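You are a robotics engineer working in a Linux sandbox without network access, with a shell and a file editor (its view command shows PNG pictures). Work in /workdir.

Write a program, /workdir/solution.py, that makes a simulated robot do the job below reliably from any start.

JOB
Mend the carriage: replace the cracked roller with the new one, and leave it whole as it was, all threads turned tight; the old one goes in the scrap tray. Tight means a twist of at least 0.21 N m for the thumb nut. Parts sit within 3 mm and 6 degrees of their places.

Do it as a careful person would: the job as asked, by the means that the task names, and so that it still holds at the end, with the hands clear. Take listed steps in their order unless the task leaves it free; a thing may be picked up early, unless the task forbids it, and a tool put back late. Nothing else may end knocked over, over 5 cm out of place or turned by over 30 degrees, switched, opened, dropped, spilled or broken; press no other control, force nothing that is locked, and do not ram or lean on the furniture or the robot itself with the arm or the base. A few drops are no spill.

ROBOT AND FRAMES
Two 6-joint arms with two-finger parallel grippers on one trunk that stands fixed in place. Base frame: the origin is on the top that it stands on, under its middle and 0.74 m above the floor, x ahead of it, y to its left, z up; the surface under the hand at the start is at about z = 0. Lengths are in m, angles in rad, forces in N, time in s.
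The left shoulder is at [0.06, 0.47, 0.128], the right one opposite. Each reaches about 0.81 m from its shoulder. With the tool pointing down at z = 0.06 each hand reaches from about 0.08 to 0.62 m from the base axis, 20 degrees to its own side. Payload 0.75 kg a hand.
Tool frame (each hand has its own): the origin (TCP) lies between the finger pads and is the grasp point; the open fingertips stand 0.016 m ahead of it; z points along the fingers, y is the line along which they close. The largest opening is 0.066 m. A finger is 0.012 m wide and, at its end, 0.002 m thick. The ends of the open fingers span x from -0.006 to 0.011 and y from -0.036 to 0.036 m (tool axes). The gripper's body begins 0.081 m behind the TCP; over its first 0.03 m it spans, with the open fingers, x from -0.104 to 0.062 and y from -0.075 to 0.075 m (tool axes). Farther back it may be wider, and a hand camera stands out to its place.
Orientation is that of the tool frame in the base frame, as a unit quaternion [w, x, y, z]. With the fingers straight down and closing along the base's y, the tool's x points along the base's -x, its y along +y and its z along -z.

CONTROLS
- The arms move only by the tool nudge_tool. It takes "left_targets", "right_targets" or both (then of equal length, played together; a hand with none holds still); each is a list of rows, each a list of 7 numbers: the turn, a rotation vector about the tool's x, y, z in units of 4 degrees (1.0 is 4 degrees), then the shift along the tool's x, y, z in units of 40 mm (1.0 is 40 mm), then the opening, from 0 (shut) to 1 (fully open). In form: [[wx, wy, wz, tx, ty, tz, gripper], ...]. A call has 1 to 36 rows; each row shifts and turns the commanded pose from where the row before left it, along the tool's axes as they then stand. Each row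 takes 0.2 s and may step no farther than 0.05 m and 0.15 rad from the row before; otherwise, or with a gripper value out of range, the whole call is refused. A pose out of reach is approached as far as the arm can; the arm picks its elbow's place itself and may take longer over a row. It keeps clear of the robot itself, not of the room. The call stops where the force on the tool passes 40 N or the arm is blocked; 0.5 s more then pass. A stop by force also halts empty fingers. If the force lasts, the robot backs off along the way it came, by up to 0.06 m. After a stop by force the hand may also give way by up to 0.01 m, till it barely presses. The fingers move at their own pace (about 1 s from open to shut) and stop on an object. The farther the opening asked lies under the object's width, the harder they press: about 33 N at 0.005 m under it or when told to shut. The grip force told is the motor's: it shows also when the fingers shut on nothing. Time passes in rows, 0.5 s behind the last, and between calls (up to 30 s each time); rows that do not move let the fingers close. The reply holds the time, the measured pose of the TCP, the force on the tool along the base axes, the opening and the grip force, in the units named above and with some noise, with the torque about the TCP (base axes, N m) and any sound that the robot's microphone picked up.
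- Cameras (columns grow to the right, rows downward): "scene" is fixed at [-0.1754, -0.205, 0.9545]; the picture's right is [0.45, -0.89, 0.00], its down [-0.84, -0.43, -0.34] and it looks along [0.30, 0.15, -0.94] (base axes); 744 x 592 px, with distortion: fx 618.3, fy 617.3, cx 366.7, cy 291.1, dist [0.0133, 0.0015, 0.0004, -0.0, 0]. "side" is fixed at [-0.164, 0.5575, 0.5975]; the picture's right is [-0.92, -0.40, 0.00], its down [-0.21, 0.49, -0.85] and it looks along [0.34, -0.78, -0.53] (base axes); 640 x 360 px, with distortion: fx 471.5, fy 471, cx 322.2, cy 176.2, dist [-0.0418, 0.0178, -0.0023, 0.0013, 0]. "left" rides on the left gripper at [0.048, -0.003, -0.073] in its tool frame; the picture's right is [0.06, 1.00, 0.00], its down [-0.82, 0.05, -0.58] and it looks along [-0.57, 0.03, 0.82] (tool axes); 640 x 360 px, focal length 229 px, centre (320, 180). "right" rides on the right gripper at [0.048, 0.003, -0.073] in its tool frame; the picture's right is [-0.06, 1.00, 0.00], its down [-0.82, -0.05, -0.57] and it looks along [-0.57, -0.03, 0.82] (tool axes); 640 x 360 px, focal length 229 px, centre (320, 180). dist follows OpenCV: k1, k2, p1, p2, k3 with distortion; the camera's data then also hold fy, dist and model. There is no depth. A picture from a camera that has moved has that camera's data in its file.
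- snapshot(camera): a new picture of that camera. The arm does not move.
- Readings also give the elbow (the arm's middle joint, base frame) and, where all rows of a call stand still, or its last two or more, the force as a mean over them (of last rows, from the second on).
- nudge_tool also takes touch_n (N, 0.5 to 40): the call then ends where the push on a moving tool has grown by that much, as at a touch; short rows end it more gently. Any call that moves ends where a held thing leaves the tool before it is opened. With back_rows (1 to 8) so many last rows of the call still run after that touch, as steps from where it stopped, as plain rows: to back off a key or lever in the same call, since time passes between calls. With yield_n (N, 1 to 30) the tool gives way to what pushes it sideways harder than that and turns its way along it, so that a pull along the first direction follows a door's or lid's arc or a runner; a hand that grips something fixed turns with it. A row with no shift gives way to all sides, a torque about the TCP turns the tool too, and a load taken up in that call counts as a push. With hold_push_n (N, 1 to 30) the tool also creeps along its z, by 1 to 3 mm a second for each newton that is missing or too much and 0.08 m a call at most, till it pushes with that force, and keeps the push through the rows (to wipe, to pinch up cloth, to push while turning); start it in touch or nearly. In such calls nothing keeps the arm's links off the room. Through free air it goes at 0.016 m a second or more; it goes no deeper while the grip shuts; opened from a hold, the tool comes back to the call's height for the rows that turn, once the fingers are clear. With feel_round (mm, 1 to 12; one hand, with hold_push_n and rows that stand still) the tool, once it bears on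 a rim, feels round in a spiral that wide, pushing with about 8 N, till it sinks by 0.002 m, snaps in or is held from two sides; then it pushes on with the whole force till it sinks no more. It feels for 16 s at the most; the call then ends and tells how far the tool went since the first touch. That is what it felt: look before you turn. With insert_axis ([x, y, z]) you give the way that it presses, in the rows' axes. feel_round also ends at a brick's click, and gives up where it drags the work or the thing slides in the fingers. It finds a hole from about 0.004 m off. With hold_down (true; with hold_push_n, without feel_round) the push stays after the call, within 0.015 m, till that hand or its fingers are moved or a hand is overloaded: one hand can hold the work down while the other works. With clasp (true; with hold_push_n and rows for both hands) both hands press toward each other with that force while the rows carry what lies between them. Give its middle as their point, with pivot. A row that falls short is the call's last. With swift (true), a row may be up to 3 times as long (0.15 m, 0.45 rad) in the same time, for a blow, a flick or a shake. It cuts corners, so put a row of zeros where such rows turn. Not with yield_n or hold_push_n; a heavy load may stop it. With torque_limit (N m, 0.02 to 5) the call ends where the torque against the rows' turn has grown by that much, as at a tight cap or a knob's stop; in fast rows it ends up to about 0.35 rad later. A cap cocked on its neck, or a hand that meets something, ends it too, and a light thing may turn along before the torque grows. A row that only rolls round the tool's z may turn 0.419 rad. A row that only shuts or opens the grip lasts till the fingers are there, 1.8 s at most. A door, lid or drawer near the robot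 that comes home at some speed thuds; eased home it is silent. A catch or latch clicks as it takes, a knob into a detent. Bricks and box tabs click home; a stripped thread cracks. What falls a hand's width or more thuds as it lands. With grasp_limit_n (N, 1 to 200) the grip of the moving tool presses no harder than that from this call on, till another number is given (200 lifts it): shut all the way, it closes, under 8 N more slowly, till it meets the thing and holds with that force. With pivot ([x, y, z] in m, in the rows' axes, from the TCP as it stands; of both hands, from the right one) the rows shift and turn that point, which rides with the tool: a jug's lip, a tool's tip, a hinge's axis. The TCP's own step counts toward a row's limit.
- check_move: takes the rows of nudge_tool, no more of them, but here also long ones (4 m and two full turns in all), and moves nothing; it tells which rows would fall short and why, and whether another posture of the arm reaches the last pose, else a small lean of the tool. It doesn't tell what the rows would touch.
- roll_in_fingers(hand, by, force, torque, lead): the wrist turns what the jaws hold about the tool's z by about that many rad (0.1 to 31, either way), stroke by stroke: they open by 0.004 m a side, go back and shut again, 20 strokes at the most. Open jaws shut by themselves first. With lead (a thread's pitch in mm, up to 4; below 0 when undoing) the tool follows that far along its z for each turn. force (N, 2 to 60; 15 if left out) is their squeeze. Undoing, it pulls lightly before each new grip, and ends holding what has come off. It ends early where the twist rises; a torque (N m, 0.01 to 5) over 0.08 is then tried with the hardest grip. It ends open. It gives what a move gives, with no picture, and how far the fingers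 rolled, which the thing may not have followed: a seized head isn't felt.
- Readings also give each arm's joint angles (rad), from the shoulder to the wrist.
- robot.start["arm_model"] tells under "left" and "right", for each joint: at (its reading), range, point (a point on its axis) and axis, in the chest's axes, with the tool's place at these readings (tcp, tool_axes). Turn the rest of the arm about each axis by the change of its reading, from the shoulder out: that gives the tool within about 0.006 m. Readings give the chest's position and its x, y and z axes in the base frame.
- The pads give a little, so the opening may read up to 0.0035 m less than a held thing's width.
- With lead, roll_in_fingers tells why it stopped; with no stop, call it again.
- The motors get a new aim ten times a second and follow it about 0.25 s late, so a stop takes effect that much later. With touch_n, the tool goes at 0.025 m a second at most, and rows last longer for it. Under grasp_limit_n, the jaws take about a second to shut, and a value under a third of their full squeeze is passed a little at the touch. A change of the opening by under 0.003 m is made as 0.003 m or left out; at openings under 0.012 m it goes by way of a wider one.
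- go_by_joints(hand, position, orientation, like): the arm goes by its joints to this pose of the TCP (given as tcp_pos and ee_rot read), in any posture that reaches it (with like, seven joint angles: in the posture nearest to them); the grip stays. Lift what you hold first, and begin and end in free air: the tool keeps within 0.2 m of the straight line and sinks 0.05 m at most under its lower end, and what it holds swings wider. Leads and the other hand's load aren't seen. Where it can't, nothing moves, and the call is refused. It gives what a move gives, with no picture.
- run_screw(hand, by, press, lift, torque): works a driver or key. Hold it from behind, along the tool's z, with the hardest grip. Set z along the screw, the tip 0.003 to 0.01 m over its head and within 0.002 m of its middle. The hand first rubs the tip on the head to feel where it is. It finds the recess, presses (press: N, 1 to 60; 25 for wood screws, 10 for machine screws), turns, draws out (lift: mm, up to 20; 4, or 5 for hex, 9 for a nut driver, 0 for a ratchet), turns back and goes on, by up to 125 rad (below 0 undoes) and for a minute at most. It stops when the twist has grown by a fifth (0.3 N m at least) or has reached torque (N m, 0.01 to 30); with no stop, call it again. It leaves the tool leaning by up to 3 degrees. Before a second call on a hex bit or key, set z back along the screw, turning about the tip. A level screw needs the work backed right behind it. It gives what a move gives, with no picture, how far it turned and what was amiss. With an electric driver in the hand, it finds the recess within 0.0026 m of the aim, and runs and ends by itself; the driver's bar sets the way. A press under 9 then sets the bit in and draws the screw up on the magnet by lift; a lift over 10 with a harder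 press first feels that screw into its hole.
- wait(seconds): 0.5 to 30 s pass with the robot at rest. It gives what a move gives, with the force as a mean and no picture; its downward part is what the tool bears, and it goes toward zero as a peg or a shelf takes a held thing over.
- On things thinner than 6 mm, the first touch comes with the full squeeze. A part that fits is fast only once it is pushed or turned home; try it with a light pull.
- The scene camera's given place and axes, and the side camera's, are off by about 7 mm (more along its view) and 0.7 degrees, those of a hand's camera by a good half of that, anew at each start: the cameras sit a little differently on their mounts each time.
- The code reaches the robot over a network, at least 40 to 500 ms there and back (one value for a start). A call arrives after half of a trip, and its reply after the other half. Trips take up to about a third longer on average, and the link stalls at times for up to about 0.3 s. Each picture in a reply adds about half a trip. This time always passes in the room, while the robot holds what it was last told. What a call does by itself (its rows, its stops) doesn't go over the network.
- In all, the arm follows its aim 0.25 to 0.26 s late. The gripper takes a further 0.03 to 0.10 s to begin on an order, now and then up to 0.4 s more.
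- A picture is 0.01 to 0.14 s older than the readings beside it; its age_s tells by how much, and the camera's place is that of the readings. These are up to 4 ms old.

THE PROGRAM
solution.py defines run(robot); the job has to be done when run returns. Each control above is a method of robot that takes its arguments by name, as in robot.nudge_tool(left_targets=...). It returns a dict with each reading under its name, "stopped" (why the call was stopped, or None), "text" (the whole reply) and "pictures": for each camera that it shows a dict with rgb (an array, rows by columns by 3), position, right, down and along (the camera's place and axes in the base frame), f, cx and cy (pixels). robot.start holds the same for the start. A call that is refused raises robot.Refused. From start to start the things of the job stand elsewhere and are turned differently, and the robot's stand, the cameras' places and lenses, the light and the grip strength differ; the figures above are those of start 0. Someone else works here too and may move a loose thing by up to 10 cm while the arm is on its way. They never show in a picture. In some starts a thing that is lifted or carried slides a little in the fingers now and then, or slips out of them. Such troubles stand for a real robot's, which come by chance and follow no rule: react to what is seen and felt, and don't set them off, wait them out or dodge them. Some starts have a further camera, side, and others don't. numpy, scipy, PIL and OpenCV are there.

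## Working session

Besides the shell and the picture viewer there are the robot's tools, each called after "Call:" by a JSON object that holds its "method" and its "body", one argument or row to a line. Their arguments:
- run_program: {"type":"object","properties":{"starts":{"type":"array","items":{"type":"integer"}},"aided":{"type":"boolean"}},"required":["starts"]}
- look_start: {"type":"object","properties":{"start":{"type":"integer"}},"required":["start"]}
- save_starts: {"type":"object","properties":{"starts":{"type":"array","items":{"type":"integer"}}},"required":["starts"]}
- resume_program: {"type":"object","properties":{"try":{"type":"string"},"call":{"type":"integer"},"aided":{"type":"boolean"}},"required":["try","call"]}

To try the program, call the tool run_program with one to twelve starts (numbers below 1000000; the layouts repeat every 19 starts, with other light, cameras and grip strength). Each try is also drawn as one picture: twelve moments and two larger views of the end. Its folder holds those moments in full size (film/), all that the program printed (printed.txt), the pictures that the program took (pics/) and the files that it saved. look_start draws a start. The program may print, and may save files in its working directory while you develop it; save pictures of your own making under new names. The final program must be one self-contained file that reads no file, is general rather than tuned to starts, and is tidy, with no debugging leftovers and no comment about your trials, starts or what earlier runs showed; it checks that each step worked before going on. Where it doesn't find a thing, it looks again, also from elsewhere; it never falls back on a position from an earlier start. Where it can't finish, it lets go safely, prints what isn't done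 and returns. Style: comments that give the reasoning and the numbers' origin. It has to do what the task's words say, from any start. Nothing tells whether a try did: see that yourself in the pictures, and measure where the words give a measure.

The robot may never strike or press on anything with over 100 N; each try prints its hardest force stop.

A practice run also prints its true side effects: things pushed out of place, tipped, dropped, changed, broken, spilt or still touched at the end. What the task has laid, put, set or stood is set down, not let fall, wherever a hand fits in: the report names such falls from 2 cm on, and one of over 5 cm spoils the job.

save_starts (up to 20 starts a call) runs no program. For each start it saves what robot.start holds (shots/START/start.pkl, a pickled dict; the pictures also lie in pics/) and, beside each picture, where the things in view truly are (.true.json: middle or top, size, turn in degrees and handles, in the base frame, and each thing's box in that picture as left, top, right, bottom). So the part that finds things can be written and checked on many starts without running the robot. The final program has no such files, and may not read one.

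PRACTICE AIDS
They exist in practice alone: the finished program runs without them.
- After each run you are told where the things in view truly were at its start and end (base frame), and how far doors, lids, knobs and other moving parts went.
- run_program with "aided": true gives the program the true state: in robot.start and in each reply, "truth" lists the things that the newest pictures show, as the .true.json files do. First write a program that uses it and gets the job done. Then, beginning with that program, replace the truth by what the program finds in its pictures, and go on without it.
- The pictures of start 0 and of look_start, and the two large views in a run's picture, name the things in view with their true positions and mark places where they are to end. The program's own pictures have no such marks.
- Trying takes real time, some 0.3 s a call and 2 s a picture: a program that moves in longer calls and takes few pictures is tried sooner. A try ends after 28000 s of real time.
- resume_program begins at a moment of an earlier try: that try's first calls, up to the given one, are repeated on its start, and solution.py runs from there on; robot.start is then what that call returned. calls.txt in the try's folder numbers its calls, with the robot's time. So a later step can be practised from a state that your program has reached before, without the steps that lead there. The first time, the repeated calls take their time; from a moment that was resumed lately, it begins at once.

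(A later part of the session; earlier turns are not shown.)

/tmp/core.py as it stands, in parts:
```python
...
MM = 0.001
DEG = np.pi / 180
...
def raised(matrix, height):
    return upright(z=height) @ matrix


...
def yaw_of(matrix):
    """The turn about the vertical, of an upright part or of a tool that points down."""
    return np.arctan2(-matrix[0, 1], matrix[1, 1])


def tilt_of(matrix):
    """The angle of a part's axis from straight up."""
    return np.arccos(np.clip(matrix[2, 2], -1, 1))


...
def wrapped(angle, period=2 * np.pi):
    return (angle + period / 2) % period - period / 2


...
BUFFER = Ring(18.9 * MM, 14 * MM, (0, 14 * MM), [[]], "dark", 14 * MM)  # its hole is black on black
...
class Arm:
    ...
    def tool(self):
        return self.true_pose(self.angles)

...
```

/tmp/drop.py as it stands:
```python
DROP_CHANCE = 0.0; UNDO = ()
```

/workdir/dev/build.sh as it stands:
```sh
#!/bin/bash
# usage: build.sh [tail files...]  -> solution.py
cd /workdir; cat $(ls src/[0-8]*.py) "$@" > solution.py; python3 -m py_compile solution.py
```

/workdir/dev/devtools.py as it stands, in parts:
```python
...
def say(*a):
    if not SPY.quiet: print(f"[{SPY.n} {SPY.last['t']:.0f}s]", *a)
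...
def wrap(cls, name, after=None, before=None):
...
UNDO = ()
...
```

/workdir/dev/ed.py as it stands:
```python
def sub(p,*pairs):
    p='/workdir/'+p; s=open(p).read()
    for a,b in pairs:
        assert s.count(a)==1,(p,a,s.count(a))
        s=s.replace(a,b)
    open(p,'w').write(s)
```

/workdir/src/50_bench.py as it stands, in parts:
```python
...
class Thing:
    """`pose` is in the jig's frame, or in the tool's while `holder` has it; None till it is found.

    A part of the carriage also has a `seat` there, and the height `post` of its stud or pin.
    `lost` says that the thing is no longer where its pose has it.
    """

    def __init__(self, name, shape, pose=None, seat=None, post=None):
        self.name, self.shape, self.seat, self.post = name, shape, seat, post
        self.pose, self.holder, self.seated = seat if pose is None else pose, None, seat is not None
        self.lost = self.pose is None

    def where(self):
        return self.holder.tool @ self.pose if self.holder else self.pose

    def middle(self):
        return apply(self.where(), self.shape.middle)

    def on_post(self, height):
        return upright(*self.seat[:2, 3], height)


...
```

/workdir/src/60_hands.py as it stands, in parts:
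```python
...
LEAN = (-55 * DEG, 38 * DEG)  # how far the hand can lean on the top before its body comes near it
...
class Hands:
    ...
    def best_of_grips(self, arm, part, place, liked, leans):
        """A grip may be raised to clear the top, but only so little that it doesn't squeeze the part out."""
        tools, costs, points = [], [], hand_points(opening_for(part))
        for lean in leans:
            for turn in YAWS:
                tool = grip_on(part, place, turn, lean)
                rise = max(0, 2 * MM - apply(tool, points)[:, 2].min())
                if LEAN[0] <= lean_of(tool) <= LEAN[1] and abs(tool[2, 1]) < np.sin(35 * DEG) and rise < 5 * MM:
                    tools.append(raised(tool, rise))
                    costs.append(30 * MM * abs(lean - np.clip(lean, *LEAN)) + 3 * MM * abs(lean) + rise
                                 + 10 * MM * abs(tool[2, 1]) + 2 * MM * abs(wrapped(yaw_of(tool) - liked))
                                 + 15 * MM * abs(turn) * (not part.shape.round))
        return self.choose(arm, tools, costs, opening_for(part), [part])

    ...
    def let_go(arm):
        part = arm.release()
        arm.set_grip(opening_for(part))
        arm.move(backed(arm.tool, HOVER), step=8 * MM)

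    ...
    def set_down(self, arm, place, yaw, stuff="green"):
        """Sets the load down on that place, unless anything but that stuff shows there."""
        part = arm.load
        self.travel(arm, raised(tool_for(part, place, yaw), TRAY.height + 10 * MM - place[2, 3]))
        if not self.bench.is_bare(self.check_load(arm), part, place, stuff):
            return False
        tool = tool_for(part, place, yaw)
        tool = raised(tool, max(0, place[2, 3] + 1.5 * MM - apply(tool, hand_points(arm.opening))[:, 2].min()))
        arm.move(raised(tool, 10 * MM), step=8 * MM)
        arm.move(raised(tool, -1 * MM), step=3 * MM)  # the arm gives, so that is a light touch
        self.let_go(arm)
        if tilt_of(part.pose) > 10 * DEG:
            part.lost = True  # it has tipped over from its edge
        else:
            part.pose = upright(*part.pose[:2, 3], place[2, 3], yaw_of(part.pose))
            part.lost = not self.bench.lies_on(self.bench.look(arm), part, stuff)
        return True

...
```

View /workdir/runs/029_start256/film.png

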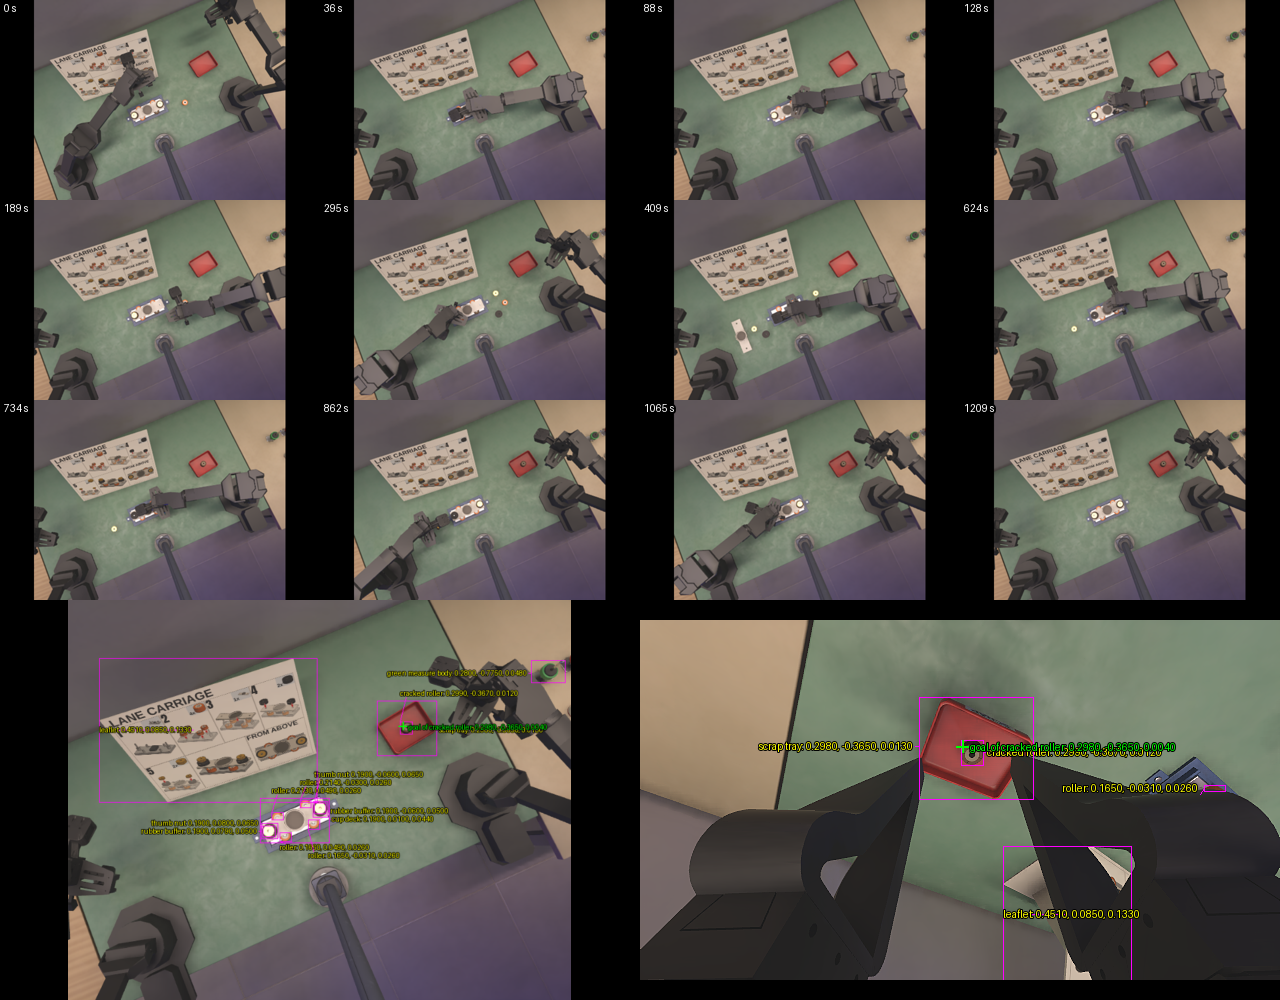

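```bash
cd /workdir && head -5 runs/029_start256/calls.txt; grep -n -v "s nudge_tool$\|s snapshot$" runs/029_start256/calls.txt | head -20; ls runs/029_start256/pics/*.png | xargs -n1 basename | tr '\n' ' '; grep snapshot runs/029_start256/calls.txt | cut -d' ' -f1,2 | tr '\n' ';'
```

```text
1 5.0 s nudge_tool
2 8.9 s nudge_tool
3 9.0 s snapshot
4 18.3 s nudge_tool
5 19.6 s nudge_tool
000_left.png 000_right.png 000_scene.png 000_side.png 004_scene.png 008_left.png 012_left.png 019_right.png 023_right.png 027_right.png 090_right.png 093_right.png 101_right.png 105_right.png 110_right.png 114_right.png 120_right.png 124_right.png 129_right.png 135_left.png 191_left.png 194_left.png 202_left.png 205_left.png 212_left.png 215_left.png 222_left.png 226_left.png 231_left.png 234_left.png 240_left.png 243_left.png 249_left.png 254_right.png 257_right.png 263_right.png 267_right.png 272_right.png 276_right.png 281_right.png 284_right.png 290_right.png 292_right.png 297_right.png 302_left.png 311_left.png 314_left.png 318_left.png 320_left.png 324_left.png 328_left.png 333_left.png 336_left.png 342_left.png 347_left.png 352_left.png 357_right.png 362_right.png 365_right.png 370_right.png 374_right.png 376_right.png 378_right.png 384_right.png 386_right.png 390_right.png 396_right.png 401_right.png 404_right.png 409_right.png 412_right.png 416_right.png 418_right.png 423_right.png 426_right.png 470_right.png 573_left.png 580_left.png 586_left.png 589_left.png 599_left.png 602_left.png 610_left.png 613_left.png 620_left.png 626_left.png 629_left.png 636_left.png 639_left.png 644_left.png 647_left.png 650_left.png 656_left.png 660_left.png 667_left.png 670_left.png 677_left.png 683_left.png 686_left.png 692_left.png 695_left.png 701_left.png 704_left.png 708_left.png 711_left.png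 752_left.png 3 9.0;6 19.7;9 26.2;14 37.8;17 44.3;20 50.5;69 149.2;72 152.1;79 160.2;82 165.6;87 172.3;90 176.4;96 184.1;99 190.9;104 197.4;109 209.1;158 307.4;161 310.2;168 318.4;171 323.8;177 332.0;180 337.0;187 345.8;190 351.2;195 357.9;198 364.6;203 372.5;206 380.8;211 388.0;216 399.1;219 402.6;224 409.3;228 420.3;233 427.0;236 432.9;241 439.1;244 445.9;250 451.2;252 453.5;256 458.6;261 470.2;269 480.6;272 488.9;276 492.3;278 494.5;282 500.4;285 507.5;290 514.5;293 519.9;299 525.2;304 530.7;308 536.0;313 548.4;318 555.2;321 560.9;325 564.1;329 568.8;331 570.4;333 571.6;339 577.9;341 579.8;345 583.1;351 589.4;355 594.9;358 599.1;363 605.4;366 610.9;370 614.2;372 616.2;376 623.7;379 629.7;421 710.0;522 807.1;528 814.3;534 822.8;537 831.2;547 842.6;550 850.0;557 863.5;560 871.4;567 880.8;573 895.1;576 903.2;582 911.5;585 919.3;590 928.8;593 934.8;596 941.2;602 949.3;605 956.8;612 970.4;615 978.1;622 987.1;628 1000.7;631 1005.1;636 1011.7;639 1017.4;645 1022.7;648 1025.9;652 1033.4;655 1039.3;695 1116.9;
```

```bash
cd /workdir && python3 - <<'EOF'
import cv2,numpy as np
N='573 580 586 589 599 602 610 613 620 626 629 636 639 644 647 650 656 660 667 670 677 683 686 692 695 701 704 708'.split()
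T=[]
for n in N:
    i=cv2.imread(f'runs/029_start256/pics/{n}_left.png')[20:290,180:460].copy(); i=(255*(i/255)**0.7).astype(np.uint8); i=cv2.resize(i,None,fx=0.85,fy=0.85); cv2.putText(i,n,(3,16),0,0.6,(255,255,255),2); T.append(i)
cv2.imwrite('/tmp/o.png',np.vstack([np.hstack(T[k:k+7]) for k in range(0,28,7)]))
EOF
```

```text
(no output)
```

View /tmp/o.png

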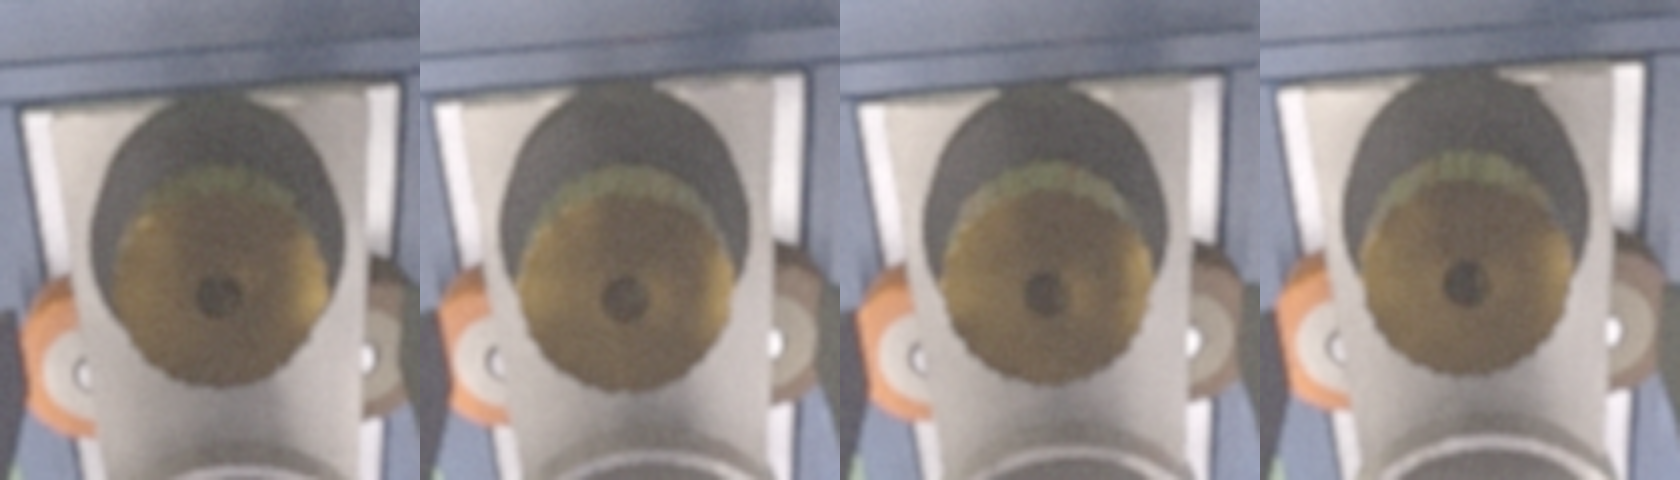

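```bash
cd /workdir && dev/build.sh dev/devtools.py /tmp/drop.py && python3 dev/fake.py 0 5 2>&1 | cut -c1-150; dev/build.sh && cp solution.py /tmp/final_v3.py && awk 'length>120' solution.py | wc -l; diff /tmp/final_v2.py solution.py
```

```text
0 0 DONE call 585  []
5 0 DONE call 613  []
0
1879,1881c1879,1884
<         """Turns a good turn more than the thread is long, and sees that the nut has risen."""
<         turned = False
<         for _ in range(4):
---
>         """Turns a good turn more than the thread is long, and sees that the nut has risen.
> 
>         One picture may put it 1.5 mm too low, so after each further round of turning less is asked.
>         """
>         rounds = 0
>         for _ in range(7):
1884c1887
<                 if turned and nut.pose[2, 3] > NUT_FREE - 1 * MM:
---
>                 if rounds and nut.pose[2, 3] > NUT_FREE - min(rounds, 3) * MM:
1887c1890
<                 turned = True
---
>                 rounds += 1
```

Call:
{"method": "run_program", "body": {
  "starts": [262,263,264,265,266,267,268,269,270,271,272,273]
}}

```text
start 262: the program ran to its end; ended at 1213 s after 697 calls; force stops 0; side effects: none; picture: runs/031_start262/film.png
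truly, at the start (base frame, m): roller middle [0.166, 0.0, 0.026], turned -90.0 degrees; roller middle [0.214, 0.0, 0.026], turned -90.0 degrees; roller middle [0.016, -0.139, 0.008], turned 154.0 degrees; roller middle [0.214, -0.08, 0.026], turned -90.0 degrees; cup deck middle [0.19, -0.04, 0.044], turned -90.0 degrees; rubber buffer middle [0.19, 0.03, 0.05], turned -90.0 degrees; rubber buffer middle [0.19, -0.11, 0.05], turned -90.0 degrees; thumb nut middle [0.19, 0.03, 0.065], turned -90.0 degrees; thumb nut middle [0.19, -0.11, 0.065], turned -90.0 degrees; cracked roller middle [0.166, -0.08, 0.026], turned -90.0 degrees; w scrap top [0.061, -0.267, 0.004], turned 84.0 degrees; scrap tray middle [0.061, -0.267, 0.013], turned 84.0 degrees
truly, at the end (base frame, m): roller middle [0.166, 0.0, 0.026], turned -86.0 degrees; roller middle [0.213, 0.0, 0.026], turned -88.0 degrees; roller middle [0.166, -0.08, 0.026], turned -13.0 degrees; roller middle [0.214, -0.08, 0.026], turned -88.0 degrees; cup deck middle [0.19, -0.04, 0.044], turned -90.0 degrees; rubber buffer middle [0.19, 0.03, 0.05], turned -88.0 degrees; rubber buffer middle [0.189, -0.11, 0.05], turned -91.0 degrees; thumb nut middle [0.189, 0.03, 0.065], turned 55.0 degrees; thumb nut middle [0.19, -0.11, 0.065], turned 33.0 degrees; cracked roller middle [0.064, -0.267, 0.012], turned -15.0 degrees; w scrap top [0.061, -0.267, 0.004], turned 84.0 degrees; scrap tray middle [0.061, -0.267, 0.013], turned 84.0 degrees; carriage chassis middle [0.19, -0.04, 0.035], turned -90.0 degrees; leaflet middle [0.416, -0.024, 0.133], turned -90.0 degrees
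The carriage is mended, and the cracked roller lies in the scrap tray.

start 263: the program ran to its end; ended at 1132 s after 751 calls; force stops 0; side effects: none; picture: runs/031_start263/film.png
truly, at the start (base frame, m): roller middle [0.166, 0.1, 0.026], turned -90.0 degrees; roller middle [0.214, 0.1, 0.026], turned -90.0 degrees; roller middle [0.092, -0.122, 0.008], turned -180.0 degrees; roller middle [0.214, 0.02, 0.026], turned -90.0 degrees; cup deck middle [0.19, 0.06, 0.044], turned -90.0 degrees; rubber buffer middle [0.19, 0.13, 0.05], turned -90.0 degrees; rubber buffer middle [0.19, -0.01, 0.05], turned -90.0 degrees; thumb nut middle [0.19, 0.13, 0.065], turned -90.0 degrees; thumb nut middle [0.19, -0.01, 0.065], turned -90.0 degrees; cracked roller middle [0.166, 0.02, 0.026], turned -90.0 degrees; w scrap top [0.243, -0.176, 0.004], turned 126.0 degrees; leaflet middle [0.46, -0.038, 0.133], turned -94.0 degrees; carriage chassis middle [0.19, 0.06, 0.035], turned -90.0 degrees; scrap tray middle [0.243, -0.176, 0.013], turned 126.0 degrees
truly, at the end (base frame, m): roller middle [0.166, 0.1, 0.026], turned -90.0 degrees; roller middle [0.214, 0.1, 0.026], turned -91.0 degrees; roller middle [0.166, 0.02, 0.026], turned -151.0 degrees; roller middle [0.214, 0.019, 0.026], turned -91.0 degrees; cup deck middle [0.19, 0.061, 0.044], turned -91.0 degrees; rubber buffer middle [0.191, 0.13, 0.05], turned -119.0 degrees; rubber buffer middle [0.19, -0.01, 0.05], turned -76.0 degrees; thumb nut middle [0.19, 0.13, 0.065], turned 49.0 degrees; thumb nut middle [0.19, -0.01, 0.065], turned 33.0 degrees; cracked roller middle [0.248, -0.175, 0.012], turned 14.0 degrees; w scrap top [0.244, -0.176, 0.004], turned 126.0 degrees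; scrap tray middle [0.244, -0.176, 0.013], turned 126.0 degrees; green measure body middle [0.28, -0.725, 0.048], turned -102.0 degrees; carriage chassis middle [0.19, 0.06, 0.035], turned -90.0 degrees; red measure body middle [0.28, -0.815, 0.042], turned -82.0 degrees
The carriage is mended, and the cracked roller lies in the scrap tray.

start 264: the program ran to its end; ended at 1104 s after 777 calls; force stops 0; side effects: none; picture: runs/031_start264/film.png
truly, at the start (base frame, m): roller middle [0.116, 0.0, 0.026], turned -90.0 degrees; roller middle [0.164, 0.0, 0.026], turned -90.0 degrees; roller middle [0.112, -0.251, 0.008], turned -39.0 degrees; roller middle [0.164, -0.08, 0.026], turned -90.0 degrees; cup deck middle [0.14, -0.04, 0.044], turned -90.0 degrees; rubber buffer middle [0.14, 0.03, 0.05], turned -90.0 degrees; rubber buffer middle [0.14, -0.11, 0.05], turned -90.0 degrees; thumb nut middle [0.14, 0.03, 0.065], turned -90.0 degrees; thumb nut middle [0.14, -0.11, 0.065], turned -90.0 degrees; cracked roller middle [0.116, -0.08, 0.026], turned -90.0 degrees; w scrap top [0.243, -0.29, 0.004], turned -113.0 degrees; scrap tray middle [0.243, -0.29, 0.013], turned -113.0 degrees; leaflet middle [0.417, 0.077, 0.133], turned -85.0 degrees; carriage chassis middle [0.14, -0.04, 0.035], turned -90.0 degrees
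truly, at the end (base frame, m): roller middle [0.115, 0.0, 0.026], turned -90.0 degrees; roller middle [0.164, 0.0, 0.026], turned -90.0 degrees; roller middle [0.116, -0.08, 0.026], turned -70.0 degrees; roller middle [0.163, -0.08, 0.026], turned -91.0 degrees; cup deck middle [0.14, -0.041, 0.044], turned -90.0 degrees; rubber buffer middle [0.14, 0.029, 0.05], turned -89.0 degrees; rubber buffer middle [0.139, -0.111, 0.05], turned -77.0 degrees; thumb nut middle [0.139, 0.03, 0.065], turned 43.0 degrees; thumb nut middle [0.14, -0.11, 0.065], turned -57.0 degrees; cracked roller middle [0.244, -0.287, 0.012], turned -18.0 degrees; w scrap top [0.243, -0.29, 0.004], turned -113.0 degrees; scrap tray middle [0.243, -0.29, 0.013], turned -113.0 degrees; leaflet middle [0.417, 0.077, 0.133], turned -85.0 degrees; carriage chassis middle [0.14, -0.04, 0.035], turned -90.0 degrees; green measure body middle [0.23, -0.825, 0.048], turned -102.0 degrees
The carriage is mended, and the cracked roller lies in the scrap tray.

start 265: the program ran to its end; ended at 1260 s after 734 calls; force stops 0; side effects: none; picture: runs/031_start265/film.png
truly, at the start (base frame, m): roller middle [0.166, 0.1, 0.026], turned -90.0 degrees; roller middle [0.214, 0.1, 0.026], turned -90.0 degrees; roller middle [0.081, -0.168, 0.008], turned -70.0 degrees; roller middle [0.214, 0.02, 0.026], turned -90.0 degrees; cup deck middle [0.19, 0.06, 0.044], turned -90.0 degrees; rubber buffer middle [0.19, 0.13, 0.05], turned -90.0 degrees; rubber buffer middle [0.19, -0.01, 0.05], turned -90.0 degrees; thumb nut middle [0.19, 0.13, 0.065], turned -90.0 degrees; thumb nut middle [0.19, -0.01, 0.065], turned -90.0 degrees; cracked roller middle [0.166, 0.02, 0.026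], turned -90.0 degrees; w scrap top [0.215, -0.254, 0.004], turned -94.0 degrees; leaflet middle [0.43, 0.164, 0.133], turned -70.0 degrees; carriage chassis middle [0.19, 0.06, 0.035], turned -90.0 degrees; scrap tray middle [0.215, -0.254, 0.013], turned -94.0 degrees
truly, at the end (base frame, m): roller middle [0.166, 0.099, 0.026], turned -87.0 degrees; roller middle [0.213, 0.1, 0.026], turned -90.0 degrees; roller middle [0.166, 0.02, 0.026], turned -83.0 degrees; roller middle [0.213, 0.019, 0.026], turned -86.0 degrees; cup deck middle [0.19, 0.06, 0.044], turned -90.0 degrees; rubber buffer middle [0.19, 0.13, 0.05], turned -91.0 degrees; rubber buffer middle [0.19, -0.01, 0.05], turned -90.0 degrees; thumb nut middle [0.189, 0.13, 0.065], turned 20.0 degrees; thumb nut middle [0.19, -0.01, 0.065], turned 50.0 degrees; cracked roller middle [0.215, -0.253, 0.012], turned -15.0 degrees; w scrap top [0.215, -0.254, 0.004], turned -94.0 degrees; scrap tray middle [0.215, -0.254, 0.013], turned -94.0 degrees; leaflet middle [0.43, 0.164, 0.133], turned -70.0 degrees; green measure body middle [0.28, -0.725, 0.048], turned -102.0 degrees; short sight glass middle [0.155, -0.76, 0.018], turned 90.0 degrees; carriage chassis middle [0.189, 0.06, 0.035], turned -90.0 degrees
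The carriage is mended, and the cracked roller lies in the scrap tray.

start 266: the program ran to its end; ended at 1134 s after 740 calls; force stops 0; side effects: none; picture: runs/031_start266/film.png
truly, at the start (base frame, m): roller middle [0.166, 0.1, 0.026], turned -90.0 degrees; roller middle [0.214, 0.1, 0.026], turned -90.0 degrees; roller middle [0.13, -0.077, 0.008], turned -24.0 degrees; roller middle [0.214, 0.02, 0.026], turned -90.0 degrees; cup deck middle [0.19, 0.06, 0.044], turned -90.0 degrees; rubber buffer middle [0.19, 0.13, 0.05], turned -90.0 degrees; rubber buffer middle [0.19, -0.01, 0.05], turned -90.0 degrees; thumb nut middle [0.19, 0.13, 0.065], turned -90.0 degrees; thumb nut middle [0.19, -0.01, 0.065], turned -90.0 degrees; cracked roller middle [0.166, 0.02, 0.026], turned -90.0 degrees; w scrap top [0.105, -0.311, 0.004], turned -115.0 degrees; leaflet middle [0.416, 0.025, 0.133], turned -93.0 degrees; carriage chassis middle [0.19, 0.06, 0.035], turned -90.0 degrees; scrap tray middle [0.105, -0.311, 0.013], turned -115.0 degrees
truly, at the end (base frame, m): roller middle [0.165, 0.099, 0.026], turned -86.0 degrees; roller middle [0.213, 0.1, 0.026], turned -88.0 degrees; roller middle [0.166, 0.02, 0.026], turned -8.0 degrees; roller middle [0.214, 0.02, 0.026], turned -88.0 degrees; cup deck middle [0.19, 0.06, 0.044], turned -90.0 degrees; rubber buffer middle [0.19, 0.13, 0.05], turned -88.0 degrees; rubber buffer middle [0.19, -0.01, 0.05], turned -107.0 degrees; thumb nut middle [0.19, 0.13, 0.065], turned 57.0 degrees; thumb nut middle [0.19, -0.01, 0.065], turned 126.0 degrees; cracked roller middle [0.108, -0.309, 0.012], turned -30.0 degrees; w scrap top [0.105, -0.311, 0.004], turned -115.0 degrees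; scrap tray middle [0.105, -0.311, 0.013], turned -115.0 degrees; green measure body middle [0.28, -0.725, 0.048], turned -102.0 degrees; short sight glass middle [0.155, -0.76, 0.018], turned 90.0 degrees; carriage chassis middle [0.19, 0.06, 0.035], turned -90.0 degrees; red measure body middle [0.28, -0.815, 0.042], turned -82.0 degrees
The carriage is mended, and the cracked roller lies in the scrap tray.

start 267: the program ran to its end; ended at 1006 s after 727 calls; force stops 0; side effects: none; picture: runs/031_start267/film.png
truly, at the start (base frame, m): roller middle [0.166, 0.1, 0.026], turned -90.0 degrees; roller middle [0.214, 0.1, 0.026], turned -90.0 degrees; roller middle [0.252, -0.097, 0.008], turned -123.0 degrees; roller middle [0.214, 0.02, 0.026], turned -90.0 degrees; cup deck middle [0.19, 0.06, 0.044], turned -90.0 degrees; rubber buffer middle [0.19, 0.13, 0.05], turned -90.0 degrees; rubber buffer middle [0.19, -0.01, 0.05], turned -90.0 degrees; thumb nut middle [0.19, 0.13, 0.065], turned -90.0 degrees; thumb nut middle [0.19, -0.01, 0.065], turned -90.0 degrees; cracked roller middle [0.166, 0.02, 0.026], turned -90.0 degrees; w scrap top [0.288, -0.245, 0.004], turned -67.0 degrees; leaflet middle [0.46, 0.122, 0.133], turned -74.0 degrees; scrap tray middle [0.288, -0.245, 0.013], turned -67.0 degrees; carriage chassis middle [0.19, 0.06, 0.035], turned -90.0 degrees
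truly, at the end (base frame, m): roller middle [0.166, 0.099, 0.026], turned -89.0 degrees; roller middle [0.214, 0.099, 0.026], turned -91.0 degrees; roller middle [0.165, 0.019, 0.026], turned -122.0 degrees; roller middle [0.214, 0.019, 0.026], turned -90.0 degrees; cup deck middle [0.19, 0.06, 0.044], turned -90.0 degrees; rubber buffer middle [0.19, 0.13, 0.05], turned -76.0 degrees; rubber buffer middle [0.19, -0.01, 0.05], turned -75.0 degrees; thumb nut middle [0.19, 0.13, 0.065], turned 63.0 degrees; thumb nut middle [0.19, -0.01, 0.065], turned 108.0 degrees; cracked roller middle [0.291, -0.241, 0.012], turned -163.0 degrees; w scrap top [0.288, -0.245, 0.004], turned -67.0 degrees; scrap tray middle [0.288, -0.245, 0.013], turned -67.0 degrees; green measure body middle [0.28, -0.725, 0.048], turned -102.0 degrees; leaflet middle [0.46, 0.122, 0.133], turned -74.0 degrees; short sight glass middle [0.155, -0.76, 0.018], turned 90.0 degrees; carriage chassis middle [0.19, 0.06, 0.035], turned -90.0 degrees
The carriage is mended, and the cracked roller lies in the scrap tray.

start 268: the program ran to its end; ended at 1008 s after 700 calls; force stops 0; side effects: none; picture: runs/031_start268/film.png
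truly, at the start (base frame, m): roller middle [0.166, 0.1, 0.026], turned -90.0 degrees; roller middle [0.214, 0.1, 0.026], turned -90.0 degrees; roller middle [0.134, -0.087, 0.008], turned -109.0 degrees; roller middle [0.214, 0.02, 0.026], turned -90.0 degrees; cup deck middle [0.19, 0.06, 0.044], turned -90.0 degrees; rubber buffer middle [0.19, 0.13, 0.05], turned -90.0 degrees; rubber buffer middle [0.19, -0.01, 0.05], turned -90.0 degrees; thumb nut middle [0.19, 0.13, 0.065], turned -90.0 degrees; thumb nut middle [0.19, -0.01, 0.065], turned -90.0 degrees; cracked roller middle [0.166, 0.02, 0.026], turned -90.0 degrees; w scrap top [0.064, -0.232, 0.004], turned -61.0 degrees; leaflet middle [0.496, 0.018, 0.133], turned -98.0 degrees; carriage chassis middle [0.19, 0.06, 0.035], turned -90.0 degrees; scrap tray middle [0.064, -0.232, 0.013], turned -61.0 degrees
truly, at the end (base frame, m): roller middle [0.166, 0.1, 0.026], turned -90.0 degrees; roller middle [0.214, 0.1, 0.026], turned -90.0 degrees; roller middle [0.165, 0.019, 0.026], turned -64.0 degrees; roller middle [0.214, 0.02, 0.026], turned -90.0 degrees; cup deck middle [0.189, 0.06, 0.044], turned -90.0 degrees; rubber buffer middle [0.19, 0.129, 0.05], turned -91.0 degrees; rubber buffer middle [0.189, -0.011, 0.05], turned -89.0 degrees; thumb nut middle [0.189, 0.13, 0.065], turned 60.0 degrees; thumb nut middle [0.19, -0.01, 0.065], turned 41.0 degrees; cracked roller middle [0.063, -0.232, 0.012], turned -135.0 degrees; w scrap top [0.064, -0.231, 0.004], turned -61.0 degrees; scrap tray middle [0.064, -0.231, 0.013], turned -61.0 degrees; green measure body middle [0.28, -0.725, 0.048], turned -102.0 degrees; short sight glass middle [0.155, -0.76, 0.018], turned 90.0 degrees; carriage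 chassis middle [0.189, 0.06, 0.035], turned -90.0 degrees; red measure body middle [0.28, -0.815, 0.042], turned -82.0 degrees
The carriage is mended, and the cracked roller lies in the scrap tray.

start 269: the program ran to its end; ended at 1070 s after 695 calls; force stops 0; side effects: none; picture: runs/031_start269/film.png
truly, at the start (base frame, m): roller middle [0.166, 0.1, 0.026], turned -90.0 degrees; roller middle [0.214, 0.1, 0.026], turned -90.0 degrees; roller middle [0.082, 0.03, 0.008], turned 119.0 degrees; roller middle [0.214, 0.02, 0.026], turned -90.0 degrees; cup deck middle [0.19, 0.06, 0.044], turned -90.0 degrees; rubber buffer middle [0.19, 0.13, 0.05], turned -90.0 degrees; rubber buffer middle [0.19, -0.01, 0.05], turned -90.0 degrees; thumb nut middle [0.19, 0.13, 0.065], turned -90.0 degrees; thumb nut middle [0.19, -0.01, 0.065], turned -90.0 degrees; cracked roller middle [0.166, 0.02, 0.026], turned -90.0 degrees; w scrap top [0.119, -0.182, 0.004], turned 141.0 degrees; leaflet middle [0.435, 0.177, 0.133], turned -103.0 degrees; carriage chassis middle [0.19, 0.06, 0.035], turned -90.0 degrees; scrap tray middle [0.119, -0.182, 0.013], turned 141.0 degrees
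truly, at the end (base frame, m): roller middle [0.166, 0.1, 0.026], turned -90.0 degrees; roller middle [0.214, 0.1, 0.026], turned -89.0 degrees; roller middle [0.166, 0.021, 0.026], turned -166.0 degrees; roller middle [0.214, 0.02, 0.026], turned -89.0 degrees; cup deck middle [0.191, 0.06, 0.044], turned -90.0 degrees; rubber buffer middle [0.19, 0.13, 0.05], turned -89.0 degrees; rubber buffer middle [0.189, -0.01, 0.05], turned -89.0 degrees; thumb nut middle [0.19, 0.13, 0.065], turned 52.0 degrees; thumb nut middle [0.19, -0.01, 0.065], turned -38.0 degrees; cracked roller middle [0.119, -0.183, 0.012], turned -120.0 degrees; w scrap top [0.119, -0.182, 0.004], turned 141.0 degrees; leaflet middle [0.435, 0.177, 0.133], turned -103.0 degrees; scrap tray middle [0.119, -0.182, 0.013], turned 141.0 degrees; green measure body middle [0.28, -0.725, 0.048], turned -102.0 degrees; short sight glass middle [0.155, -0.76, 0.018], turned 90.0 degrees; carriage chassis middle [0.19, 0.06, 0.035], turned -90.0 degrees
The carriage is mended, and the cracked roller lies in the scrap tray.

start 270: the program ran to its end; ended at 1174 s after 765 calls; force stops 0; side effects: none; picture: runs/031_start270/film.png
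truly, at the start (base frame, m): roller middle [0.166, 0.1, 0.026], turned -90.0 degrees; roller middle [0.214, 0.1, 0.026], turned -90.0 degrees; roller middle [0.297, 0.106, 0.008], turned -116.0 degrees; roller middle [0.214, 0.02, 0.026], turned -90.0 degrees; cup deck middle [0.19, 0.06, 0.044], turned -90.0 degrees; rubber buffer middle [0.19, 0.13, 0.05], turned -90.0 degrees; rubber buffer middle [0.19, -0.01, 0.05], turned -90.0 degrees; thumb nut middle [0.19, 0.13, 0.065], turned -90.0 degrees; thumb nut middle [0.19, -0.01, 0.065], turned -90.0 degrees; cracked roller middle [0.166, 0.02, 0.026], turned -90.0 degrees; w scrap top [0.261, -0.201, 0.004], turned -92.0 degrees; scrap tray middle [0.261, -0.201, 0.013], turned -92.0 degrees; leaflet middle [0.486, 0.034, 0.133], turned -87.0 degrees; carriage chassis middle [0.19, 0.06, 0.035], turned -90.0 degrees
truly, at the end (base frame, m): roller middle [0.165, 0.099, 0.026], turned -89.0 degrees; roller middle [0.213, 0.099, 0.026], turned -88.0 degrees; roller middle [0.166, 0.019, 0.026], turned -40.0 degrees; roller middle [0.214, 0.02, 0.026], turned -88.0 degrees; cup deck middle [0.189, 0.059, 0.044], turned -90.0 degrees; rubber buffer middle [0.189, 0.129, 0.05], turned -133.0 degrees; rubber buffer middle [0.189, -0.011, 0.05], turned -89.0 degrees; thumb nut middle [0.19, 0.13, 0.065], turned 59.0 degrees; thumb nut middle [0.19, -0.01, 0.065], turned 48.0 degrees; cracked roller middle [0.264, -0.199, 0.012], turned -13.0 degrees; w scrap top [0.261, -0.201, 0.004], turned -92.0 degrees; scrap tray middle [0.261, -0.201, 0.013], turned -92.0 degrees; carriage chassis middle [0.19, 0.06, 0.035], turned -90.0 degrees
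the new roller does not show where it was; trying again
the left thumb nut has slid in the fingers; trying again
The carriage is mended, and the cracked roller lies in the scrap tray.

start 271: the program ran to its end; ended at 1090 s after 710 calls; force stops 0; side effects: none; picture: runs/031_start271/film.png
truly, at the start (base frame, m): roller middle [0.166, 0.05, 0.026], turned -90.0 degrees; roller middle [0.214, 0.05, 0.026], turned -90.0 degrees; roller middle [0.173, -0.246, 0.008], turned -166.0 degrees; roller middle [0.214, -0.03, 0.026], turned -90.0 degrees; cup deck middle [0.19, 0.01, 0.044], turned -90.0 degrees; rubber buffer middle [0.19, 0.08, 0.05], turned -90.0 degrees; rubber buffer middle [0.19, -0.06, 0.05], turned -90.0 degrees; thumb nut middle [0.19, 0.08, 0.065], turned -90.0 degrees; thumb nut middle [0.19, -0.06, 0.065], turned -90.0 degrees; cracked roller middle [0.166, -0.03, 0.026], turned -90.0 degrees; w scrap top [0.256, -0.372, 0.004], turned -90.0 degrees; leaflet middle [0.389, -0.004, 0.133], turned -79.0 degrees; carriage chassis middle [0.19, 0.01, 0.035], turned -90.0 degrees; scrap tray middle [0.256, -0.372, 0.013], turned -90.0 degrees
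truly, at the end (base frame, m): roller middle [0.165, 0.049, 0.026], turned -90.0 degrees; roller middle [0.214, 0.049, 0.026], turned -90.0 degrees; roller middle [0.166, -0.031, 0.026], turned -167.0 degrees; roller middle [0.214, -0.031, 0.026], turned -89.0 degrees; cup deck middle [0.19, 0.01, 0.044], turned -90.0 degrees; rubber buffer middle [0.189, 0.079, 0.05], turned -89.0 degrees; rubber buffer middle [0.189, -0.06, 0.05], turned -136.0 degrees; thumb nut middle [0.189, 0.08, 0.065], turned 55.0 degrees; thumb nut middle [0.19, -0.06, 0.065], turned -58.0 degrees; cracked roller middle [0.257, -0.371, 0.012], turned -164.0 degrees; w scrap top [0.256, -0.372, 0.004], turned -90.0 degrees; scrap tray middle [0.256, -0.372, 0.013], turned -90.0 degrees; green measure body middle [0.28, -0.775, 0.048], turned -102.0 degrees
The carriage is mended, and the cracked roller lies in the scrap tray.

start 272: the program ran to its end; ended at 1039 s after 729 calls; force stops 0; side effects: none; picture: runs/031_start272/film.png
truly, at the start (base frame, m): roller middle [0.166, 0.0, 0.026], turned -90.0 degrees; roller middle [0.214, 0.0, 0.026], turned -90.0 degrees; roller middle [0.217, -0.223, 0.008], turned 40.0 degrees; roller middle [0.214, -0.08, 0.026], turned -90.0 degrees; cup deck middle [0.19, -0.04, 0.044], turned -90.0 degrees; rubber buffer middle [0.19, 0.03, 0.05], turned -90.0 degrees; rubber buffer middle [0.19, -0.11, 0.05], turned -90.0 degrees; thumb nut middle [0.19, 0.03, 0.065], turned -90.0 degrees; thumb nut middle [0.19, -0.11, 0.065], turned -90.0 degrees; cracked roller middle [0.166, -0.08, 0.026], turned -90.0 degrees; w scrap top [0.041, -0.154, 0.004], turned -72.0 degrees; leaflet middle [0.449, -0.03, 0.133],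 turned -71.0 degrees
truly, at the end (base frame, m): roller middle [0.166, -0.001, 0.026], turned -91.0 degrees; roller middle [0.214, -0.001, 0.026], turned -90.0 degrees; roller middle [0.166, -0.081, 0.026], turned -20.0 degrees; roller middle [0.214, -0.081, 0.026], turned -91.0 degrees; cup deck middle [0.189, -0.039, 0.044], turned -90.0 degrees; rubber buffer middle [0.19, 0.029, 0.05], turned -90.0 degrees; rubber buffer middle [0.189, -0.111, 0.05], turned -90.0 degrees; thumb nut middle [0.189, 0.03, 0.065], turned 63.0 degrees; thumb nut middle [0.19, -0.11, 0.065], turned 119.0 degrees; cracked roller middle [0.042, -0.155, 0.012], turned -150.0 degrees; w scrap top [0.041, -0.154, 0.004], turned -72.0 degrees; scrap tray middle [0.041, -0.154, 0.013], turned -72.0 degrees; carriage chassis middle [0.19, -0.04, 0.035], turned -90.0 degrees
the deck slipped out of the fingers; trying again
The carriage is mended, and the cracked roller lies in the scrap tray.

start 273: the program ran to its end; ended at 1103 s after 765 calls; force stops 0; side effects: none; picture: runs/031_start273/film.png
truly, at the start (base frame, m): roller middle [0.166, 0.1, 0.026], turned -90.0 degrees; roller middle [0.214, 0.1, 0.026], turned -90.0 degrees; roller middle [0.064, 0.082, 0.008], turned 132.0 degrees; roller middle [0.214, 0.02, 0.026], turned -90.0 degrees; cup deck middle [0.19, 0.06, 0.044], turned -90.0 degrees; rubber buffer middle [0.19, 0.13, 0.05], turned -90.0 degrees; rubber buffer middle [0.19, -0.01, 0.05], turned -90.0 degrees; thumb nut middle [0.19, 0.13, 0.065], turned -90.0 degrees; thumb nut middle [0.19, -0.01, 0.065], turned -90.0 degrees; cracked roller middle [0.166, 0.02, 0.026], turned -90.0 degrees; w scrap top [0.32, -0.231,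 0.004], turned -60.0 degrees; leaflet middle [0.388, 0.172, 0.133], turned -99.0 degrees; scrap tray middle [0.32, -0.231, 0.013], turned -60.0 degrees; carriage chassis middle [0.19, 0.06, 0.035], turned -90.0 degrees
truly, at the end (base frame, m): roller middle [0.166, 0.1, 0.026], turned -91.0 degrees; roller middle [0.214, 0.099, 0.026], turned -91.0 degrees; roller middle [0.166, 0.02, 0.026], turned -16.0 degrees; roller middle [0.213, 0.02, 0.026], turned -90.0 degrees; cup deck middle [0.189, 0.06, 0.044], turned -90.0 degrees; rubber buffer middle [0.189, 0.13, 0.05], turned -90.0 degrees; rubber buffer middle [0.189, -0.01, 0.05], turned -91.0 degrees; thumb nut middle [0.189, 0.13, 0.065], turned 64.0 degrees; thumb nut middle [0.19, -0.01, 0.065], turned -43.0 degrees; cracked roller middle [0.322, -0.233, 0.012], turned -135.0 degrees; w scrap top [0.32, -0.231, 0.004], turned -60.0 degrees; scrap tray middle [0.32, -0.231, 0.013], turned -60.0 degrees; leaflet middle [0.388, 0.172, 0.133], turned -99.0 degrees; green measure body middle [0.28, -0.725, 0.048], turned -102.0 degrees; short sight glass middle [0.155, -0.76, 0.018], turned 90.0 degrees; carriage chassis middle [0.189, 0.06, 0.035], turned -90.0 degrees
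the deck slipped out of the fingers; trying again
The carriage is mended, and the cracked roller lies in the scrap tray.
```

```bash
cd /workdir && cp -r src /tmp/src_v3 && cat > /tmp/e.py <<'EOF'
import sys; sys.path.insert(0, 'dev')
from ed import sub
sub('src/50_bench.py',
('''    `lost` says that the thing is no longer where its pose has it.
''', '''    `lost` says that the thing is no longer where its pose has it. `hand_yaw` is the yaw of the
    hand that last set it down.
'''),
('''        self.lost = self.pose is None

    def where''', '''        self.lost, self.hand_yaw = self.pose is None, None

    def where'''))
sub('src/60_hands.py',
('''                    tools.append(raised(tool, rise))
                    costs.append(30 * MM * abs(lean - np.clip(lean, *LEAN)) + 3 * MM * abs(lean) + rise
                                 + 10 * MM * abs(tool[2, 1]) + 2 * MM * abs(wrapped(yaw_of(tool) - liked))
                                 + 15 * MM * abs(turn) * (not part.shape.round))
''', '''                    # A buffer's turn doesn't show; taken as it was set down, it goes back as it was.
                    as_set_down = (part.shape is BUFFER and part.hand_yaw is not None and not lean
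                                   and abs(wrapped(yaw_of(tool) - part.hand_yaw)) < 7.5 * DEG)
                    tools.append(raised(tool, rise))
                    costs.append(30 * MM * abs(lean - np.clip(lean, *LEAN)) + 3 * MM * abs(lean) + rise
                                 + 10 * MM * abs(tool[2, 1]) + 2 * MM * abs(wrapped(yaw_of(tool) - liked))
                                 + 15 * MM * abs(turn) * (not part.shape.round) - 12 * MM * as_set_down)
'''),
('''        self.let_go(arm)
        if tilt_of(part.pose) > 10 * DEG:
''', '''        self.let_go(arm)
        part.hand_yaw = yaw
        if tilt_of(part.pose) > 10 * DEG:
'''))
EOF
python3 /tmp/e.py
cat > /tmp/yawlog.py <<'EOF'
DROP_CHANCE = 0.0; UNDO = ()
wrap(Job, 'take', lambda self, r, pre, arm, part: say('YAW', part.name, part.hand_yaw and round(np.degrees(part.hand_yaw)), round(np.degrees(yaw_of(arm.tool)))) if part.shape is BUFFER else None)
EOF
dev/build.sh dev/devtools.py /tmp/yawlog.py; (python3 dev/fake.py 0 1 2 3 4 5 6 7 8 9 > /tmp/f1.txt 2>&1 & python3 dev/fake.py 10 11 12 13 14 15 16 17 18 > /tmp/f2.txt 2>&1; wait); cat /tmp/f1.txt /tmp/f2.txt | cut -c1-120; for n in $(seq 0 18); do grep -h YAW /tmp/fake/${n}_0.txt | grep -v None | awk '{printf "%s/%s ", $6,$7}'; echo; done
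grep -h "locate.*buffer True" runs/028_start*/log.txt | cut -c1-110 | head -8
```

```text
0 0 DONE call 585  []
1 0 DONE call 589  []
2 0 DONE call 589  []
3 0 DONE call 589 mast3@216 []
4 0 DONE call 585  []
5 0 DONE call 613  []
6 0 DONE call 589  []
7 0 DONE call 614  []
8 0 DONE call 589  []
9 0 DONE call 593  []
10 0 DONE call 585  []
11 0 DONE call 585  []
12 0 DONE call 670  []
13 0 DONE call 589  []
14 0 DONE call 585  []
15 0 DONE call 590  []
16 0 DONE call 585  []
17 0 DONE call 625  []
18 0 DONE call 589  []
-90/-91 90/90 
-90/-91 90/90 
-106/-106 60/60 
-90/-91 105/105 
-90/-90 90/90 
-91/-91 89/89 
-90/-90 90/90 
-105/-105 90/90 
-90/-90 90/90 
-90/-90 44/44 
-90/-91 90/90 
-90/-91 90/90 
-91/-91 74/74 
-90/-90 60/60 
-90/-90 120/120 
-60/-61 90/90 
-90/-90 90/90 
-90/-90 60/61 
-90/-91 -46/-46 
[340 550s]       locate left buffer True [ 19.5 225.2   0.1] tilt [-0.1  0.3] yaw -0.6 T 0 shares [1.] true [ 
[373 588s]       locate left buffer True [-0.1 70.2 42. ] tilt [-0.   0.5] yaw -0.0 T 0 shares [0.87 0.87 0.87
[378 600s]       locate right buffer True [  20.  -223.1    0.1] tilt [-0.  -0.2] yaw -0.4 T 0 shares [1.] tru
[403 629s]       locate right buffer True [ -0.  -69.8  43.1] tilt [ 0.1 -0.3] yaw -0.0 T 0 shares [0.84 0.84 
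[341 671s]       locate left buffer True [ 19.5 219.5   0.1] tilt [0.  0.2] yaw -0.6 T 0 shares [1.] true [ 20
[367 712s]       locate left buffer True [-0.1 70.3 42.9] tilt [0.1 0. ] yaw -0.0 T 0 shares [0.78 0.78 0.78 0
[372 726s]       locate right buffer True [ -59.5 -154.3    0. ] tilt [-0.   0.1] yaw -0.3 T 0 shares [0.13 0.
[394 760s]       locate right buffer True [ -0.6 -70.1  42.9] tilt [ 0. -0.] yaw -0.0 T 0 shares [0.84 0.84 0.
```

```bash
cd /workdir && dev/build.sh && cp solution.py /tmp/final_v4.py && awk 'length>120' solution.py | wc -l; diff /tmp/final_v3.py solution.py; tail -12 solution.py
```

```text
0
954c954,955
<     `lost` says that the thing is no longer where its pose has it.
---
>     `lost` says that the thing is no longer where its pose has it. `hand_yaw` is the yaw of the
>     hand that last set it down.
960c961
<         self.lost = self.pose is None
---
>         self.lost, self.hand_yaw = self.pose is None, None
1469a1471,1473
>                     # A buffer's turn doesn't show; taken as it was set down, it goes back as it was.
>                     as_set_down = (part.shape is BUFFER and part.hand_yaw is not None and not lean
>                                    and abs(wrapped(yaw_of(tool) - part.hand_yaw)) < 7.5 * DEG)
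1473c1477
<                                  + 15 * MM * abs(turn) * (not part.shape.round))
---
>                                  + 15 * MM * abs(turn) * (not part.shape.round) - 12 * MM * as_set_down)
1605a1610
>         part.hand_yaw = yaw
                print(trouble)


def run(robot):
    job = Job(robot)
    try:
        job.mend()
    except Exception as trouble:  # whatever it is, no part may stay in a hand
        print(f"Not done: {job.step}, and all that follows; {trouble}.")
        job.give_up()
    else:
        print("The carriage is mended, and the cracked roller lies in the scrap tray.")
```

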